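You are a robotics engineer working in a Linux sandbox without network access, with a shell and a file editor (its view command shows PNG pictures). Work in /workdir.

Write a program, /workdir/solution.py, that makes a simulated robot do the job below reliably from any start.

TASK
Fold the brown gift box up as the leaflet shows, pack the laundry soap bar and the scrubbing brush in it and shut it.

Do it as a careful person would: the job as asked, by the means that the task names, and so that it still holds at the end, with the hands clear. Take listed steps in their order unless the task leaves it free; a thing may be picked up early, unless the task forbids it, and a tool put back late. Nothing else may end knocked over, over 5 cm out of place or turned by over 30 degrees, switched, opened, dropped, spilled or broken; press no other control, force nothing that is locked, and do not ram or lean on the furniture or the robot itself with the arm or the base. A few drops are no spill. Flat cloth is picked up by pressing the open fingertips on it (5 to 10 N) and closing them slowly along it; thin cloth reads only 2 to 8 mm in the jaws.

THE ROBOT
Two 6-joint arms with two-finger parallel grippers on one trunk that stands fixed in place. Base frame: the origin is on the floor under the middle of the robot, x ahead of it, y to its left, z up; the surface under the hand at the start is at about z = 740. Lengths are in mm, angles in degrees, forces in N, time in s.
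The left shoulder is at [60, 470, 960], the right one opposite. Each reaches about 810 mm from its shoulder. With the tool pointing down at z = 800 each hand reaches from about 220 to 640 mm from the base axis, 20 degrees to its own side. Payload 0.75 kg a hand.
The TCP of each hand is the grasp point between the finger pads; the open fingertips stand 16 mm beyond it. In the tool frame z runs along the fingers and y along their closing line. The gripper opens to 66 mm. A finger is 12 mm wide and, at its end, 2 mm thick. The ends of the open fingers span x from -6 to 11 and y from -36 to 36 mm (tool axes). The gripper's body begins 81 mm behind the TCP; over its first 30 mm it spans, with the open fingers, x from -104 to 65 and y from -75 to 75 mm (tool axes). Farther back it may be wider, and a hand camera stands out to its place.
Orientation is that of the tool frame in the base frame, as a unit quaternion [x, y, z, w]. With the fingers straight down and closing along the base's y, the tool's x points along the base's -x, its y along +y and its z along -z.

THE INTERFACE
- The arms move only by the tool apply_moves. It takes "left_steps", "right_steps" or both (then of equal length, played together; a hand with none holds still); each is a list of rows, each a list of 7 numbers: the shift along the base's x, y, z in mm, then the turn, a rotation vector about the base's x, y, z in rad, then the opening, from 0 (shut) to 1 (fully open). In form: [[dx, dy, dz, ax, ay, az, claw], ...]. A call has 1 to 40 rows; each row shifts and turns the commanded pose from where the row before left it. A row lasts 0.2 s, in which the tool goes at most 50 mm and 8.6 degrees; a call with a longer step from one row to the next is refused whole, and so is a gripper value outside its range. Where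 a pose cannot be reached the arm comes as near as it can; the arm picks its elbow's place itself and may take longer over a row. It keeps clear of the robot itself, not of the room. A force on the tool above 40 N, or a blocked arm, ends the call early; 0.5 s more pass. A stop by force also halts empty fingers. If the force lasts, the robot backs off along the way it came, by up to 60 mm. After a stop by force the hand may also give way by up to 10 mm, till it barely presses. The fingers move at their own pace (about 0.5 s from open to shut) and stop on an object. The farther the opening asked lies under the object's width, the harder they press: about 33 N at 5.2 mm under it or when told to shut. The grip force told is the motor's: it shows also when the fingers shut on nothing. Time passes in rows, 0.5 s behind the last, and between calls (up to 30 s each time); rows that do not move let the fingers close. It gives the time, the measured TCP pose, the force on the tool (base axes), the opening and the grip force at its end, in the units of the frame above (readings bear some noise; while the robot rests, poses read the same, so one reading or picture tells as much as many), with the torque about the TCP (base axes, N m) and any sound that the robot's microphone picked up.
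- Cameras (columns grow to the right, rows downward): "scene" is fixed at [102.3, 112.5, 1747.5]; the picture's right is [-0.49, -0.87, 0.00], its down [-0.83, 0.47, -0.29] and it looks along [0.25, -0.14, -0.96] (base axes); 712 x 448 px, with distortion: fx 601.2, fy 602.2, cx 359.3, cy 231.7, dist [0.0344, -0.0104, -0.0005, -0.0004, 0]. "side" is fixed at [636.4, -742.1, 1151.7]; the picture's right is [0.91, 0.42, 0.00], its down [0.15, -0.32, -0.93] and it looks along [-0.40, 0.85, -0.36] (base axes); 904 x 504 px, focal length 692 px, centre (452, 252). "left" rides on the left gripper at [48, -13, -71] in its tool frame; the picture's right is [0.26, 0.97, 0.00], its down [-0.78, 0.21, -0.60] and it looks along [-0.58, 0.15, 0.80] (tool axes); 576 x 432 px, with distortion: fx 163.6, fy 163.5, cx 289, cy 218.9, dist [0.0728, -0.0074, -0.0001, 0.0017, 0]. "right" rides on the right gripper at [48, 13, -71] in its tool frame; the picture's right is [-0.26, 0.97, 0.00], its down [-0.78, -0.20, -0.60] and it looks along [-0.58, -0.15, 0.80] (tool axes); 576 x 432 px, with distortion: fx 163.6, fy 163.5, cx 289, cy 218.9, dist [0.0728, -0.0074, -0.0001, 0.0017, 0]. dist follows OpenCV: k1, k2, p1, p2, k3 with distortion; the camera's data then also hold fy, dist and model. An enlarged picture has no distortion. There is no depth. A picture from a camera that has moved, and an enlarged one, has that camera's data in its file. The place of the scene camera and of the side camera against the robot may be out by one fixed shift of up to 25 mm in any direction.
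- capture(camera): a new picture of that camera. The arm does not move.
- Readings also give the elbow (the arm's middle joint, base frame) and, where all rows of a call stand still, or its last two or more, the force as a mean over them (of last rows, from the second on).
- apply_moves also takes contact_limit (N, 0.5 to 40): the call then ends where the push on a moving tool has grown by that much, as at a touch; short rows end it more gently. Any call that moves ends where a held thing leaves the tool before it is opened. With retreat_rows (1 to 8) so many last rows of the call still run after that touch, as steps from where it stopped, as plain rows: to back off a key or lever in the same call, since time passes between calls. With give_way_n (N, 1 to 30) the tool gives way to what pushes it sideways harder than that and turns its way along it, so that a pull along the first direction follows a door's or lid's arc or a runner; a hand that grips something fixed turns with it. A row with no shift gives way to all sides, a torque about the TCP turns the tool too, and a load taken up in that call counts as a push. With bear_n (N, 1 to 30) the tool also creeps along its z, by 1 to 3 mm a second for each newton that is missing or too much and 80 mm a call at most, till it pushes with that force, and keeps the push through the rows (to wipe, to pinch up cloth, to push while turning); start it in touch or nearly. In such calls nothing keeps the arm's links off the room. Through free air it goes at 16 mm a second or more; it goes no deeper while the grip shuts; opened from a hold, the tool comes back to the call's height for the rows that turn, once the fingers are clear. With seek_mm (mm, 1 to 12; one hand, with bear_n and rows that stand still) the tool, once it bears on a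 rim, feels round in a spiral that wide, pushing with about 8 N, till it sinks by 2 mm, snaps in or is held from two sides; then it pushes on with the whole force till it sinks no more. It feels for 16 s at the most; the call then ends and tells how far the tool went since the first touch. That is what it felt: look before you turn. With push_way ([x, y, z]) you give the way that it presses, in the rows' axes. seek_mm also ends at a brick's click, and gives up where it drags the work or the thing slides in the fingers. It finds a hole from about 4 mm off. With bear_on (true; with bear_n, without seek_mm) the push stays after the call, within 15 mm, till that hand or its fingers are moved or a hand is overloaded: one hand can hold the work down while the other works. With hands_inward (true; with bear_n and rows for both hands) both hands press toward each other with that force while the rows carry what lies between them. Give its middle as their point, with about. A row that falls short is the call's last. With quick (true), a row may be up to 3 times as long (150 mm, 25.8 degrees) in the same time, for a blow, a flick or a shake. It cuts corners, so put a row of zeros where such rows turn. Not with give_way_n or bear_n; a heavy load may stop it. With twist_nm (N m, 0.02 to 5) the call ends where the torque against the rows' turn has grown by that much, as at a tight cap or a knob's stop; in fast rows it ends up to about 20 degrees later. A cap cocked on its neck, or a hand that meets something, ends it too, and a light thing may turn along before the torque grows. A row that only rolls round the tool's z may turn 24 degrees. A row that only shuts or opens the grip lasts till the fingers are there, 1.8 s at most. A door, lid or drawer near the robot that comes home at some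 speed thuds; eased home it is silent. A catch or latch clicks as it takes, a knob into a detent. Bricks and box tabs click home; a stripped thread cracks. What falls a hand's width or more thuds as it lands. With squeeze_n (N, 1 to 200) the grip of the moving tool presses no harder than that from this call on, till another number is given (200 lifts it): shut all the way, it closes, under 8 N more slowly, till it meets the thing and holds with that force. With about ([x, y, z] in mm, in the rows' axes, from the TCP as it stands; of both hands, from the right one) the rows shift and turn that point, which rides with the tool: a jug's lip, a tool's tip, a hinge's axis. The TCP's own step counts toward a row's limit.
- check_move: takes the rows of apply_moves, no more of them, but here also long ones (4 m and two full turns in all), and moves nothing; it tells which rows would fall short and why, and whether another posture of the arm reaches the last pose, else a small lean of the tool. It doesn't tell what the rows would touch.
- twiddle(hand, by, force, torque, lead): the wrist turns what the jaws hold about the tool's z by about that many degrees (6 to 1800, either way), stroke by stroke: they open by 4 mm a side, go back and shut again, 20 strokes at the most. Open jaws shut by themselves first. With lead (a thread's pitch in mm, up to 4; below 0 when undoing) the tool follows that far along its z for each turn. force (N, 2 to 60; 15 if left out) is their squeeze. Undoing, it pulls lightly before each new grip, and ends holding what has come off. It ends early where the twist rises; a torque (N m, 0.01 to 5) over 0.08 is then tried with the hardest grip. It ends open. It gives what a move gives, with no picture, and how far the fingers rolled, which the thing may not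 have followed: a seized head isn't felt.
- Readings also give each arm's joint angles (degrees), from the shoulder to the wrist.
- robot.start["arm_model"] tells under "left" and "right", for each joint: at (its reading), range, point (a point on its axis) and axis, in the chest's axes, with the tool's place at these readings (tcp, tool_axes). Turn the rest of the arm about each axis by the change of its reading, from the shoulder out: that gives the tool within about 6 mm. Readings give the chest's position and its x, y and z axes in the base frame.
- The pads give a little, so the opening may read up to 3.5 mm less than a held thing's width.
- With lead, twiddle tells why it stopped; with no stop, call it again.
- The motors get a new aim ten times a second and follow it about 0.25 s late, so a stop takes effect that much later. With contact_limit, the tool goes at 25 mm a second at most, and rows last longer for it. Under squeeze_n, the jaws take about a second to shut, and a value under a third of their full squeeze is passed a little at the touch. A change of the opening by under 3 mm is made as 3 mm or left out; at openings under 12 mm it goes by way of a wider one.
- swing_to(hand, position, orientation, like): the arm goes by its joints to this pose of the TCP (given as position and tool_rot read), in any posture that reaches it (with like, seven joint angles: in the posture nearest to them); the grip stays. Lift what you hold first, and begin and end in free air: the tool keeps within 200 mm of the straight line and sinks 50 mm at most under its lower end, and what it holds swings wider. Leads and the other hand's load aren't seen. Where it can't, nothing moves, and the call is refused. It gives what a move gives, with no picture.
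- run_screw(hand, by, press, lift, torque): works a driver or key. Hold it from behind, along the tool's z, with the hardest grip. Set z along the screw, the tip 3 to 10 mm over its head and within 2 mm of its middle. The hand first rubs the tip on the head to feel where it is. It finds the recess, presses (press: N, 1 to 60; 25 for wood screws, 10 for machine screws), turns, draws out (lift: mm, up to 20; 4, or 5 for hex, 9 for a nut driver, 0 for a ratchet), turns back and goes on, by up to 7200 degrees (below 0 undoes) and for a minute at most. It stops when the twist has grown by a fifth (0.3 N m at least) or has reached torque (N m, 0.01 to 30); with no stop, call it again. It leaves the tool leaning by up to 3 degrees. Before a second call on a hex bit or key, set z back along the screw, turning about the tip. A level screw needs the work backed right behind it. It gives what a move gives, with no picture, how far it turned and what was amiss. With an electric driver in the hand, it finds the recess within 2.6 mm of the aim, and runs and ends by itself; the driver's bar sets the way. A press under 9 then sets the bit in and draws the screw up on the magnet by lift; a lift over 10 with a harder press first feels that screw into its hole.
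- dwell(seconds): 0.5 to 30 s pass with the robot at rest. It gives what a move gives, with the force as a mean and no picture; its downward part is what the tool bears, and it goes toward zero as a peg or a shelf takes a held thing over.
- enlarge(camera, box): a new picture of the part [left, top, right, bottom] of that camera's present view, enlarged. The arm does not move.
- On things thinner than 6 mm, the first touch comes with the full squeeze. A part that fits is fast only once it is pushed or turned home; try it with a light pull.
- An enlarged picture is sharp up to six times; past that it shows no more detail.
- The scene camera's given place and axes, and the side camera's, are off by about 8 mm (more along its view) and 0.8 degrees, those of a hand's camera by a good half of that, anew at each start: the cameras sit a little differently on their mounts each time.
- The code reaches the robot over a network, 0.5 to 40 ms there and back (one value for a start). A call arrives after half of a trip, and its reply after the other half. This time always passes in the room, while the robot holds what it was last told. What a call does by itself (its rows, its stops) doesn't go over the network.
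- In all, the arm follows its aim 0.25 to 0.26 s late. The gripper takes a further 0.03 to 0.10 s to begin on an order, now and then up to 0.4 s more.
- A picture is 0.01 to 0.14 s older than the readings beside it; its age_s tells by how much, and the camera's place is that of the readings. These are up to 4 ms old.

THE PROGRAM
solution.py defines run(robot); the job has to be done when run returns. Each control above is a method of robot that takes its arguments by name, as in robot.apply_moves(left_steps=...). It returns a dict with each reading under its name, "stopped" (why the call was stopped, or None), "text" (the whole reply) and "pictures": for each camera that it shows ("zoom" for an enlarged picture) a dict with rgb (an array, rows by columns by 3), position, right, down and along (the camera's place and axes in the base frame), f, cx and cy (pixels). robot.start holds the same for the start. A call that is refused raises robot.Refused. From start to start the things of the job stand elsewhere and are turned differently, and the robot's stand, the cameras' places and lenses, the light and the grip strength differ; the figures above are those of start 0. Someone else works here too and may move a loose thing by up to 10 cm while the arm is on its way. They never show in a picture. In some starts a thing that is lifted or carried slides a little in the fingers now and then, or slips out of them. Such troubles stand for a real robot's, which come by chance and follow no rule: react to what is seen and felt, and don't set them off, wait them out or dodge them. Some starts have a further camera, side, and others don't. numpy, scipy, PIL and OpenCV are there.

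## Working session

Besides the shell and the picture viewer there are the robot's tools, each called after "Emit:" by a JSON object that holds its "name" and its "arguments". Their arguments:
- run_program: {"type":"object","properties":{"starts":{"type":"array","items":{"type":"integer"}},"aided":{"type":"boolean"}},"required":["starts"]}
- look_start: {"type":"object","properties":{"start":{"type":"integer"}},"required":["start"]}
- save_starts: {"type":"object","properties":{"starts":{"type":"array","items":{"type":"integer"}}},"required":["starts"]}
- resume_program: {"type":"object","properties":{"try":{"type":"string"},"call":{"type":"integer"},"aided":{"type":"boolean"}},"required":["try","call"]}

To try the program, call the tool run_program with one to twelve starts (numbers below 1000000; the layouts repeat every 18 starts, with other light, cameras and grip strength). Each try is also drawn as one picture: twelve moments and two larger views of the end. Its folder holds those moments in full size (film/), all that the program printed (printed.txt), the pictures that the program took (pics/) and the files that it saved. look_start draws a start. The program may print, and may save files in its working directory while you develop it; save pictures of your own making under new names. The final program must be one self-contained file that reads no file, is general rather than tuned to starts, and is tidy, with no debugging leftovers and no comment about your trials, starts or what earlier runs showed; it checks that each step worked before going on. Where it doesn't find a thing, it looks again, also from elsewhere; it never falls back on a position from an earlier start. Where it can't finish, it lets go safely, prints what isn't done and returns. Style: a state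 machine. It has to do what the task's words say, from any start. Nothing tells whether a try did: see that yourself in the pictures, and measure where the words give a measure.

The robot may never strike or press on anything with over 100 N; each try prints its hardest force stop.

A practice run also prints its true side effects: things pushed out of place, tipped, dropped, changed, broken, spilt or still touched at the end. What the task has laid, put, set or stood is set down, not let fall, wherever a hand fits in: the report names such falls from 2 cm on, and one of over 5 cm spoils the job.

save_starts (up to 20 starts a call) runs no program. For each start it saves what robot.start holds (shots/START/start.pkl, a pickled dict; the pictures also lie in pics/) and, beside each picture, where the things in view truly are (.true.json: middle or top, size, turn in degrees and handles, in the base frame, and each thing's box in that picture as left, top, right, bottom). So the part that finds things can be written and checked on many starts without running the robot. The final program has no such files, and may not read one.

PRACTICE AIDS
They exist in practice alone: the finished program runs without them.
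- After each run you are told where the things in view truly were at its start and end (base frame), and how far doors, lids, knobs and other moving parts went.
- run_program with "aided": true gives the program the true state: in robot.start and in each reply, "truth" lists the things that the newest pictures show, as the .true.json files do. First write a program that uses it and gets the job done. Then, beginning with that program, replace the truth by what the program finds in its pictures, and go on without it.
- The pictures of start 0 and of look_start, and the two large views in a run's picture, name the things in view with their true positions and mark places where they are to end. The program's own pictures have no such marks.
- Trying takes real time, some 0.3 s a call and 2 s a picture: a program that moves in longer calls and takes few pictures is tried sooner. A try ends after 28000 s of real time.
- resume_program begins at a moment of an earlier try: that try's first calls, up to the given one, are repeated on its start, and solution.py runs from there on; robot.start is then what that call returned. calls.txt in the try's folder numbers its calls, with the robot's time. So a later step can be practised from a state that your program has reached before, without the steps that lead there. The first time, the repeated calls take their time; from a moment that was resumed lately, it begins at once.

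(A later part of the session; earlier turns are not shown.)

```bash
cd /workdir; ls; ls src dev; wc -l src/*.py; cp -r src src_bak_069 2>/dev/null
```

```text
__pycache__
dev
pics
runs
shots
solution.py
src
src_bak_053
src_bak_056
src_bak_057
src_bak_066
src_bak_067
src_bak_068
start0
dev:
build.sh
creep.py
dbg1.py
dbg2.py
dry.py
dry1.txt
dry2.py
dry3.py
e1.py
e2.py
e3.py
e4.py
e5.py
e6.py
e7.py
ears.py
ed.py
exp2.py
exp_lib.py
feas.py
feas2.py
feas3.py
g1.py
g2.py
g3.py
g4.py
g5.py
gl.py
handview.py
harness.py
id1.py
id2.py
id3.py
id4.py
id5.py
id6.py
id7.py
jl.py
kin.py
lg.py
mk.py
mont.py
pickreach.py
pl.py
pr.sh
q.py
resume.py
rooms.pkl
rooms.py
rt.py
saved.py
sec.py
sv.py
t1.py
t2.py
t3.py
t4.py
t5.py
t6.py
t7.py
top.py
tr.py
util.py
v1.py
v10.py
v11.py
v12.py
v13.py
v14.py
v15.py
v16.py
v17.py
v18.py
v19.py
v2.py
v20.py
v3.py
v4.py
v5.py
v6.py
v7.py
v8.py
v9.py
vt.py

src:
m1_model.py
m2_rig.py
m3_plan.py
m4_vision.py
m5_skills.py
m6_slide.py
m7_job.py
m8_states.py
   269 src/m1_model.py
   243 src/m2_rig.py
   226 src/m3_plan.py
   465 src/m4_vision.py
   732 src/m5_skills.py
   347 src/m6_slide.py
   319 src/m7_job.py
   100 src/m8_states.py
  2701 total
```

```bash
cd /workdir; cat src/m7_job.py
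```

```text
# ---------------------------------------------------------------- what is still to be folded

def across_from(side):
    return grid(-PANELS[side].out[0] * np.array([20, 45, 70]), (-100, -50, 0, 50, 100))


def ears_of(side):
    return [ear for ear in EARS if PANELS[ear].parent == side]


def short_of(angles, name, goal, kind):
    """Whether a crease needs a step of this kind. The goal is eased once the step has been repeated."""
    return angles[name] < goal - 2.5 * max(0, angles.get((kind, name), 0) - 1)


def side_steps(angles):
    steps = []
    for name in SIDES:
        if angles[name] < 5:
            steps.append(Nick(name, angles, (-40, 0, 40)))
        elif short_of(angles, name, 86, Fold) and max(angles[ear] for ear in ears_of(name)) < 30:
            steps.append(Fold(name, angles, (-50, 0, 50), across_from(name)))
    return steps


def ear_steps(angles):
    steps = []
    for side in SIDES:
        ears = [TuckEar(ear, angles) for ear in ears_of(side) if short_of(angles, ear, 80, TuckEar)]
        steps += ears or [StandSide(side, angles, across_from(side))] * short_of(angles, side, 83, StandSide)
    return steps


def front_steps(angles):
    if angles["front wall"] > 82 and sum(angles[name] for name in ROLL) > 258:
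        return [] if angles["tabs"] else [PressTabs(angles)]
    if angles["front wall"] > 30:
        leaning = [side for side in SIDES if short_of(angles, side, 83, StandSide)]
        return [StandSide(side, angles, across_from(side)) for side in leaning] or [RollOver(angles)]
    if edge_of("inner wall", angles)[2] > 6:
        return [RaiseFront(angles)]
    return [Nick("inner wall", angles, (-15, 0, 15))]


def lid_edge_steps(angles):
    steps, angles = [], {**angles, "back wall": 0.0, "lid": 0.0}
    for name in (*WINGS, "lid flap"):
        out = PANELS[name].out
        offsets = np.array([210.0, 222.0, 235.0]) * out[0] if name in WINGS else (-40, 0, 40)
        if angles[name] < 5:
            steps.append(Nick(name, angles, offsets))
        elif name in WINGS and short_of(angles, name, 88, Fold):
            spots = grid(-out[0] * np.array([0, 25, 50, 72]), (185, 215, 245))
            steps.append(Fold(name, angles, offsets, spots, top=175.0, press=22.0))
        elif short_of(angles, name, 42, Fold):
            steps.append(Fold(name, angles, offsets, grid((-60, -30, 0, 30, 60), (192, 207, 222)), top=104.0, press=0.0))
    return steps


def back_steps(angles):
    return [RaiseBack(angles)] if angles["back wall"] + angles["lid"] < 20 else []


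def pack_steps(angles):
    return [Pack(name, angles) for name in SIZES if not angles[name]]


def lid_steps(angles):
    return [ShutLid(angles)] if angles["back wall"] + angles["lid"] < 170 else []


STAGES = [side_steps, ear_steps, front_steps, lid_edge_steps, back_steps, pack_steps, lid_steps]


def steps_ahead(stage, angles):
    """The steps that will be needed in this stage and the next ones, each with its weight in choosing a place."""
    ahead, stages = [], STAGES[STAGES.index(stage):]
    for weight, wanted in zip((1.0, 0.3, 0.3) if stage is back_steps else (1.0, 0.3), stages):
        while steps := wanted(angles):
            ahead += [(step, weight) for step in steps]
            for step in steps:
                angles = {**angles, **step.result}
    return ahead


def lookout(hand, target, distance):
    """A pose in which the hand's camera has a point on the table well in view, from the side of its own shoulder."""
    heading = (target - SHOULDER[hand]) * (1, 1, 0)
    lean = np.degrees(np.arcsin(np.clip((np.linalg.norm(heading) - 215) / (distance + WRIST_TO_TCP), 0.1, 0.72)))
    ahead = unit(heading) * sind(lean) - Z * cosd(lean)
    tcp = target - ahead * distance
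    tcp -= unit(heading) * max(0, np.linalg.norm((tcp - ahead * WRIST_TO_TCP - SHOULDER[hand])[:2]) - 500)
    return Pose(tcp, tool_axes(ahead, np.cross(Z, heading)), 0.0)


def alike(one, other, shift, degrees):
    """Whether two places of a loose thing differ by less than this. Its ends are not told apart."""
    return np.linalg.norm(one.origin - other.origin) < shift and abs(one.rot[:, 0] @ other.rot[:, 0]) > cosd(degrees)


class Job:
    def __init__(self, robot):
        self.rig, self.sight = Rig(robot), Sight()
        self.world = self.scene = self.load = None
        self.doubtful, self.failed_looks = [], 0
        self.done = {"tabs": 0, **dict.fromkeys(SIZES, 0)}

    def view(self, source, picture=None):
        rig = self.rig
        view = View(source, picture or rig.picture(source), rig.reading(source) if source in HANDS else None)
        view.camera = self.sight.camera(view)
        balls = [arm_balls(hand, *vars(rig.pose(hand)).values()) for hand in HANDS]
        blocks = [(Frame(np.eye(3), np.zeros(3)), *map(np.array, PLATFORM))]
        if self.load:
            corners = block(self.load.name)
            blocks.append((self.load.frame(rig), corners.min(0) - 6, corners.max(0) + 6))
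        view.mask(np.vstack(balls), np.tile(ARM_RADII, 2), blocks)
        return view

    def close_up(self):
        """An enlarged view of the box from the scene camera."""
        size = np.array(self.scene.maps.shape[1::-1])
        pixels = self.scene.project(self.world.box(np.vstack(slabs(self.world.angles))))
        half = max(np.ptp(pixels, axis=0) / size * 0.5 + 0.07)
        if half > 0.42:
            return self.view("scene")
        middle = np.clip((pixels.min(0) + pixels.max(0)) / 2, half * size, (1 - half) * size)
        return self.view("scene", self.rig.enlarged("scene", [*(middle - half * size), *(middle + half * size)]))

    def adopt(self):
        """Takes over what the sight has made of the last views."""
        for name in ROLL if self.done["tabs"] else ():
            self.sight.assume_angle(name, 90.0, 0.5)
        self.world = replace(self.world, box=self.sight.box, angles={**self.sight.angles, **self.done})
        for hand in HANDS:
            self.rig.recalibrate(self.sight.calibration(hand))

    def grounds(self, views):
        """The views laid onto the table, less the box and, where they are known, the leaflet and the floor."""
        world, grounds = self.world, [Ground(view) for view in views]
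        for ground in grounds:
            ground.leave_out([world.box(corners) for corners in slabs(world.angles)])
            if world.edge:
                ground.leave_out([world.leaflet(LEAFLET)], 16)
                ground.known &= (ground.cells - world.edge.origin[:2]) @ world.edge.rot[:2, 0] > 0
        return grounds

    def see_room(self, views):
        """Finds the table's edge and the leaflet."""
        world, near = self.world, self.world.box.flat()
        world.edge = None
        grounds = self.grounds(views)
        world.edge, world.ends = find_table(grounds)
        world.leaflet = find_leaflet(grounds, world.edge, near)[1]

    def unpacked(self):
        return [name for name in SIZES if not self.done[name]]

    def missing(self):
        return [name for name in self.unpacked() if name not in self.world.things]

    def see_things(self, views):
        """Finds the loose things. A place that is known already is kept while the views bear it out."""
        grounds, things = self.grounds(views), self.world.things
        for name in self.unpacked():
            fit, frame = find_thing(name, grounds, self.world.box.flat(), 700)
            if fit > 0.36 and (name not in things or not alike(frame, things[name], 22, 20)):
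                things[name] = frame
            for ground in grounds if name in things else ():
                ground.leave_out([things[name](block(name))], 4)

    def first_look(self):
        views = [self.view(source, self.rig.robot.start["pictures"][source]) for source in ("scene", *HANDS)]
        for view in views[1:]:
            self.sight.see_fingers(view)
        self.sight.search_box(views, np.array([400.0, 0.0, 0.0]), 450, 180)
        self.sight.refine(views, rounds=9)
        self.scene, self.world = views[0], World(self.sight.box, None, None, {}, self.sight.angles)
        self.adopt()
        self.see_room(views)
        self.see_things(views)

    def look_round(self, target, distance):
        """Draws both hands back to where their cameras see a point. After a failure they look from elsewhere."""
        aside = 70 * turn(Z, 130 * self.failed_looks)[:, 0] * bool(self.failed_looks)
        travel(self.rig, self.world, {hand: lookout(hand, target + aside, distance + 50 * (self.failed_looks % 2)) for hand in HANDS})
        return [*map(self.view, HANDS)]

    def survey(self, wide=False):
        """Looks at the box with the hands' cameras and the scene camera, and returns the views."""
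        world, doubtful, wide = self.world, self.doubtful, wide or self.failed_looks > 0
        corners = [corners for name, corners in zip(PANELS, slabs(world.angles)) if name in doubtful or not doubtful]
        views = self.look_round(world.box(np.vstack(corners).mean(0) * (0.7, 0.7, 0)), 420 if wide else 300)
        views.insert(0, self.view("scene") if wide else self.close_up())
        self.failed_looks += 1
        self.sight.track(views, doubtful)
        self.doubtful, self.failed_looks = [], 0
        self.adopt()
        self.see_things(views)
        return views

    def look_for_missing(self):
        """Looks over one part of the table after another until no loose thing is missing."""
        for target in ((420, -280), (420, 280), (600, -100), (300, 0)):
            if self.missing():
                self.see_things([*self.look_round(np.array([*target, TABLE_Z]), 400), self.view("scene")])

    def glance(self, hands, slid=1.0):
        """Makes sure from close by that the box is where it was, and learns how the hands stand to it."""
        views = [self.view(hand) for hand in hands]
        self.sight.loosen(slid)
        for doubt in (2.5, 6.0):
            for hand in hands:
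                self.sight.loosen_arm(hand, doubt)
            if self.sight.try_refine(views):
                self.adopt()
                return self.world.box
        raise Trouble("the box is not where it was")

    def expect(self, angles, doubt=6.0):
        for name, angle in angles.items():
            if name in CREASES:
                self.sight.assume_angle(name, angle, doubt)
            else:
                self.done[name] = angle
        self.adopt()

    def expect_box(self, place, doubt):
        self.sight.assume(Sight.PART["box"], place, (doubt / 2, doubt / 2, doubt / 5))

    def spot(self, name, hand):
        """Looks at a loose thing from above it, and makes sure that it is still where it was."""
        things, grounds = self.world.things, self.grounds([self.view(hand)])
        before = things.pop(name)
        grounds[0].leave_out([frame(block(other)) for other, frame in things.items()], 4)
        fit, frame = find_thing(name, grounds, before.flat(), 130)
        if fit < 0.3:
            raise Trouble(f"the {name} is no longer there")
        things[name] = frame if frame.rot[:, 0] @ before.rot[:, 0] > 0 else frame @ Frame(turn(Z, 180), np.zeros(3))
        if not alike(frame, before, 20, 15):
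            raise Trouble(f"the {name} has been moved")

    def parked(self, hand):
        return Pose(*arm_forward(hand, PARKED[hand])[:2], 0.0)

    def carry_out(self, step, plan):
        goals = step.approach(plan, self.world)
        travel(self.rig, self.world, {OTHER[plan.hand]: self.parked(OTHER[plan.hand]), **goals})
        self.rig.settle(*goals, within=3, tries=1)
        step.look(self, plan)
        self.doubtful = [name for name in step.result if name in CREASES]
        self.world.failed += tuple(goals.items())
        step.perform(self, plan)
        self.expect({**step.result, (type(step), step.name): self.done.get((type(step), step.name), 0) + 1})
        self.survey()
        if step.worked(self.world.angles):
            self.world.failed = ()

    def withdraw(self):
        """Takes the load off the hands, and draws them back and up from whatever they touch. One that pins the box goes last."""
        rig = self.rig
        if self.load and self.load.is_held(rig):
            self.load.put_back(self)
        self.load = None
        for hand in sorted(HANDS, key=lambda hand: -rig.effort(hand)[2]):
            here = rig.pose(hand)
            if here.tcp[2] < TABLE_Z + 170:
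                loose = here.opened(min(JAW, here.width + 14))
                back = loose.shifted(Z * 12 - here.rot[:, 2] * 30)
                rig.go(hand, loose, squeeze_n=200)
                rig.go(hand, back, back.shifted(Z * 70), step=15)

    def move_box(self, goal):
        for _ in range(3):
            off = self.world.box.flat() - goal
            if np.hypot(*off[:2]) < 14 and abs(wrap(off[2])) < 5 or not (move := plan_move(self.world, goal)):
                return
            self.carry_out(*move)

    def clear_away(self, within):
        """Takes away one of the loose things that lie this near to the work. False if there is none that can be."""
        near = [name for name, frame in self.world.things.items() if from_work(frame.origin) < within]
        for name in sorted(near, key=lambda name: not within_grasp(name, self.world)):
            if not within_grasp(name, self.world) and (move := plan_fetch(name, self.world)):
                self.carry_out(*move)
            if move := plan_park(name, self.world):
                self.carry_out(*move)
                return True
        return False

    def make_way(self, stage, steps):
        """Moves the box to where one of the steps can be done, or else a loose thing that is in the way."""
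        later = steps_ahead(stage, self.world.angles)
        place = choose_place(self.world, steps, later, EASY)
        if place is None and stage is not pack_steps and self.clear_away(360):
            return
        if place is None and (place := choose_place(self.world, steps, later, BEARABLE - 0.2)) is None:
            raise Trouble("no place on the table suits the next step")
        self.move_box(place)

    def advance(self, stage):
        """Does one step of a stage, or something that makes one possible. True once the stage is complete."""
        steps = stage(self.world.angles)
        plans = [(plan, step) for step in steps if (plan := best_plan(step, self.world)) and plan.cost < BEARABLE]
        loose = [step.name for step in steps if isinstance(step, Pack)]
        if plans:
            plan, step = min(plans, key=lambda pair: pair[0].cost)
            self.carry_out(step, plan)
        elif loose and self.missing():
            raise Trouble(f"the {self.missing()[0]} is not to be seen")
        elif loose and not any(within_grasp(name, self.world) for name in loose):
            if not (move := plan_fetch(loose[0], self.world)):
                raise Trouble(f"the {loose[0]} is out of reach")
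            self.carry_out(*move)
        elif steps:
            self.make_way(stage, steps)
        return not steps
```

```bash
cd /workdir; cat src/m8_states.py; cat dev/harness.py
```

```text
# ---------------------------------------------------------------- the state machine

class State(enum.Enum):
    LOOK = "find the box, the soap bar and the brush"
    CLEAR = "make room for the work"
    SIDES = "raise the sides"
    EARS = "turn the ears in"
    FRONT = "roll the front wall over the ears and lock its tabs"
    LID_EDGES = "fold the lid's wings and flap"
    BACK = "raise the back wall"
    PACK = "pack the soap bar and the brush"
    SHUT = "shut the lid"
    CHECK = "see that the lid stays shut"
    DONE = "end"
    RECOVER = "draw the hands back and look again"
    GIVE_UP = "let go and tell what is not done"


AGENDA = list(State)[:list(State).index(State.DONE) + 1]
STAGE_OF = dict(zip(AGENDA[2:], STAGES))


class Machine:
    """Goes through the agenda. Each turn does one step and looks at its outcome; a trouble leads by way of RECOVER."""
    MOST_TURNS = 30
    MOST_TROUBLES = 10

    def __init__(self, job):
        self.job, self.state, self.task = job, State.LOOK, State.LOOK
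        self.turns, self.troubles = collections.Counter(), collections.Counter()
        self.last_trouble = None

    def onward(self):
        return AGENDA[AGENDA.index(self.state) + 1]

    def look(self):
        if not self.job.world:
            self.job.first_look()
        views = self.job.survey(wide=True)
        self.job.see_room(views)
        self.job.see_things(views)
        self.job.look_for_missing()
        return self.onward()

    def clear(self):
        return self.state if self.troubles[self.state] < 4 and self.job.clear_away(250) else self.onward()

    def work(self):
        return self.onward() if self.job.advance(STAGE_OF[self.state]) else self.state

    def check(self):
        self.job.rig.wait(5)
        self.job.survey()
        return State.SHUT if lid_steps(self.job.world.angles) else self.onward()

    def recover(self):
        self.job.withdraw()
        self.job.survey()
        self.job.look_for_missing()
        return self.task

    def turn(self):
        """Handles the present state, and returns the next."""
        handlers = {State.LOOK: self.look, State.CLEAR: self.clear, State.CHECK: self.check, State.RECOVER: self.recover}
        if self.state is not State.RECOVER:
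            self.task = self.state
        self.turns[self.task] += 1
        if self.turns[self.task] > self.MOST_TURNS or self.troubles[self.task] > self.MOST_TROUBLES:
            return State.GIVE_UP
        try:
            return handlers.get(self.state, self.work)()
        except (Trouble, ValueError, LookupError) as trouble:
            self.note_trouble(trouble)
            return State.RECOVER if self.job.world else State.LOOK

    def note_trouble(self, trouble):
        self.troubles[self.task] += 1
        self.last_trouble = trouble

    def give_up(self):
        try:
            self.job.withdraw()
        except Trouble as trouble:
            print(f"The hands could not be drawn back: {trouble}")
        left = "; ".join(state.value for state in AGENDA[AGENDA.index(self.task):-1])
        print(f"Not done: {left}. Last trouble: {self.last_trouble or 'the steps had no effect'}")

    def run(self):
        while self.state not in (State.DONE, State.GIVE_UP):
            self.state = self.turn()
        if self.state is State.GIVE_UP:
            self.give_up()
        else:
            print("The box is folded, packed and shut.")


def run(robot):
    Machine(Job(robot)).run()


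# ================= dev harness (real sight, truth only for printing) =================
import pickle, base64, time as _time
np.set_printoptions(precision=1, suppress=True, linewidth=200)
I = lambda v: ','.join(f'{x:.0f}' for x in v)
SHORT = {k: ''.join(w[0] for w in k.split()) for k in CREASES}
SAVED = None

class DevRig(Rig):
    def __init__(s, robot):
        s.T = {}; s.fresh = set(); s.shots = []; s.log = []; s.aim = {}; s.calls = -1
        super().__init__(robot); s.take(robot.start)
    def take(s, r):
        for t in r.get('truth') or []: s.T[t['name'].replace('brown gift box ', '')] = t
        if r.get('truth'): s.fresh = {t['name'].replace('brown gift box ', '') for t in r['truth']}
        s.calls += 1
        if 'left_position' in r:
            for l in r['text'].split('\n'):
                if not l.startswith(('stop', 't:', 'left_', 'right_', 'chest', 'left joints allow', 'right joints allow')): print('   NOTE', l[:200])
        s.log.append(({h: (p.tcp, p.rot) for h, p in s.aim.items()}, {k: v for k, v in r.items() if k != 'pictures'}))
        return super().take(r)
    def true_box(s):
        b = s.T['brown gift box']; return on_table([*b['centre'][:2], b['yaw']])
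    def true_angles(s): return {k: s.T[k]['now'] if k in s.T else 0.0 for k in CREASES}
    told = {}
    def brief(s, changes=False):
        if not s.T: return f"t={s.reply['t']:.0f} #{s.calls}"
        b = s.T['brown gift box']; old, s.told = s.told, s.true_angles()
        return f"t={s.reply['t']:.0f} #{s.calls} ({b['centre'][0]:.0f},{b['centre'][1]:.0f},{b['yaw']:.0f}{'^%d' % b['tilt'] if b['tilt'] else ''}) " + ' '.join(f"{SHORT[k]}={v:.{int(abs(v) < 9)}f}{'' if k in s.fresh else '?'}" for k, v in s.true_angles().items() if (abs(v - old.get(k, 0)) if changes else abs(v)) > 0.6) + s.items(changes)
    lay = {}
    def items(s, changes):
        old, s.lay = s.lay, {k[-5:]: I([*v['centre'], v['yaw'], v['tilt']]) for k, v in s.T.items() if k in ('laundry soap bar', 'scrubbing brush')}
        return ''.join(f' {k}={v}' for k, v in s.lay.items() if v != old.get(k) or not changes)
    def zoom(s, c, X, half):
        p = s.cams[c]
        d = np.asarray(X, float) - p['position']; z = d @ p['along']
        u = p['cx'] + p['f'] * (d @ p['right']) / z; v = p['cy'] + p['f'] * (d @ p['down']) / z
        H, W = p['rgb'].shape[:2]; a = half * p['f'] / z; b = a * H / W
        u = np.clip(u, a, W - a); v = np.clip(v, b, H - b)
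        s.enlarged(c, [max(0, u - a), max(0, v - b), min(W, u + a), min(H, v + b)])

class DevJob(Job):
    verbose = True; plan = None; task = 'LOOK'
    def __init__(s, robot):
        super().__init__(robot); s.rig = DevRig(robot); s.marks = {}; s.shots = []; s.pending = []
        s.rig.cams = dict(robot.start.get('pictures', {}))
        if SAVED:
            d = pickle.loads(base64.b64decode(SAVED)); P = lambda t: Pose(*t); F = lambda t: Frame(*t)
            s.sight.state, s.sight.cov = d['sight']; r = s.rig; r.calls = d['calls']; r.lead = d['lead']
            r.calibration = {h: s.sight.calibration(h) for h in HANDS}
            r.aim = {h: P(d['aim'][h]) for h in HANDS}; r.sent = {h: P(d['sent'][h]) for h in HANDS}
            s.world = World(s.sight.box, F(d['edge']), F(d['leaflet']), {k: F(v) for k, v in d['things'].items()}, s.sight.angles, d.get('ends', (-600, 600)))
            r.cams = {c: {**p, 'rgb': np.zeros(p['rgb'], np.uint8)} for c, p in d['cams'].items()}
            s.scene = View('scene', r.cams['scene']); s.scene.camera = s.sight.camera(s.scene); vars(s).update(d.get('more', {})); r.heard = d.get('heard', '')
            s.done = {(k if isinstance(k, str) else (globals()[k[0]], k[1])): v for k, v in s.done.items()}; s.adopt()
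    def state(s):
        r, w, U = s.rig, s.world, lambda o: tuple(vars(o).values())
        return dict(sight=(s.sight.state.copy(), s.sight.cov.copy()), calls=r.calls, lead=dict(r.lead), aim={h: U(r.aim[h]) for h in HANDS}, sent={h: U(r.sent[h]) for h in HANDS},
                    edge=U(w.edge), ends=w.ends, leaflet=U(w.leaflet), things={k: U(v) for k, v in w.things.items()}, cams={c: {**p, 'rgb': p['rgb'].shape} for c, p in r.cams.items() if c not in HANDS},
                    more=dict(done={(k if isinstance(k, str) else (k[0].__name__, k[1])): v for k, v in s.done.items()}, task=s.task), heard='click' * ('click' in r.heard))
    def mark(s): s.marks[s.rig.calls] = s.state()
    def view(s, source, picture=None):
        picture = picture or s.rig.picture(source)
        ok, png = cv2.imencode('.png', picture['rgb'])
        s.pending.append((source, {**picture, 'rgb': png}, {k: v for k, v in s.rig.reply.items() if k not in ('pictures', 'truth', 'text')}))
        s.before = (s.sight.state.copy(), s.sight.cov.copy())
        return super().view(source, picture)
    def seen(s, tag, doubtful=()):
        s.shots.append(dict(tag=tag, views=s.pending, before=s.before, after=s.sight.state.copy(), doubtful=list(doubtful), truth=dict(s.rig.T), calls=s.rig.calls)); s.pending = []
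        if not s.rig.T: return ' '.join([I(s.sight.state[:3]), *[f'{SHORT[k]}={v:.0f}' for k, v in s.sight.angles.items() if abs(v) > 2]])
        d = s.sight.state[:3] - s.rig.true_box().flat(); d[2] = wrap(d[2]); T = s.rig.true_angles()
        return f'err {I(d)} ' + ' '.join(f'{SHORT[k]}{v - T[k]:+.0f}' for k, v in s.sight.angles.items() if abs(v - T[k]) > 3.5 and k in s.rig.fresh)
    def survey(s, **k):
        doubtful = list(s.doubtful)
        try: return super().survey(**k)
        finally: print('   done', s.rig.brief(not s.verbose), '|', s.seen('survey', doubtful)); s.mark()
    def glance(s, hands, **k):
        try: return super().glance(hands, **k)
        finally:
            e = s.seen('glance')
            if s.verbose: print('   glance', e)
    def note(s, tag):
        if not s.verbose: return
        rig, h = s.rig, s.plan.hand; inv = s.world.box.inverse()
        print("  ", tag, "tip", I(inv(rig.pose(h).tip(getattr(s.plan.way.style, 'finger', 0)))), 'F', I(inv.rot @ rig.effort(h)), 'A', I(inv(rig.pose(OTHER[h]).tip())), 'F', I(inv.rot @ rig.effort(OTHER[h])), rig.brief(True).split(' p bar')[0])
    def carry_out(s, step, plan):
        s.plan = plan; k = plan.way.keys[1]
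        print('==', type(step).__name__, step.name, plan.hand, f'cost {plan.cost:.1f}', *(['z', I(k.rot[:, 2] * 10), 'tip', I(k.tip()), *(['anchor', I(plan.anchor.style), I(plan.anchor.keys[1].rot[:, 2] * 10)] if plan.anchor else [])] if s.verbose else []))
        super().carry_out(step, plan)
    def move_box(s, goal):
        print('== Move to', I(goal), f'cpu {_time.process_time():.0f}'); super().move_box(np.array(goal, float))
    def spot(s, name, hand):
        try: super().spot(name, hand)
        finally:
            s.seen('spot'); t = [v for k, v in s.rig.T.items() if name in k]
            print('   spot', I(s.world.things[name].flat()) if name in s.world.things else None, 'true', *[I([*v['centre'], v['yaw']]) for v in t])
    def see_room(s, views): super().see_room(views); s.room()
    def room(s):
        w = s.world; print('   edge', I(w.edge.flat()), I(w.ends), 'leaflet', I(w.leaflet.flat()), *[f'{k} {I(v.flat())}' for k, v in w.things.items()])

class DevMachine(Machine):
    until = State.DONE; MOST_TROUBLES = 4
    def __init__(s, job):
        super().__init__(job); s.state = s.task = State[job.task]
    def turn(s):
        if s.state is s.until: return State.DONE
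        if s.state is not s.task and s.state is not State.RECOVER: print('####', s.state.name, s.job.rig.brief(), f'cpu {_time.process_time():.0f}')
        if s.state is not State.RECOVER: s.job.task = s.state.name
        return super().turn()
    def note_trouble(s, e):
        super().note_trouble(e); print('   TROUBLE', str(e)[:110], s.job.rig.brief(True))
        if not isinstance(e, Trouble):
            import traceback; print(traceback.format_exc()[-700:])

def main(job): DevMachine(job).run()

def run(robot):
    job = DevJob(robot)
    try: main(job)
    except Exception:
        import traceback; print(traceback.format_exc()[-900:])
    finally:
        print('END', job.rig.brief()); print(' ' * 2600)
        for n, o in (('log', job.rig.log), ('shots', job.shots), ('marks', job.marks)): pickle.dump(o, open(n + '.pkl', 'wb'))
```

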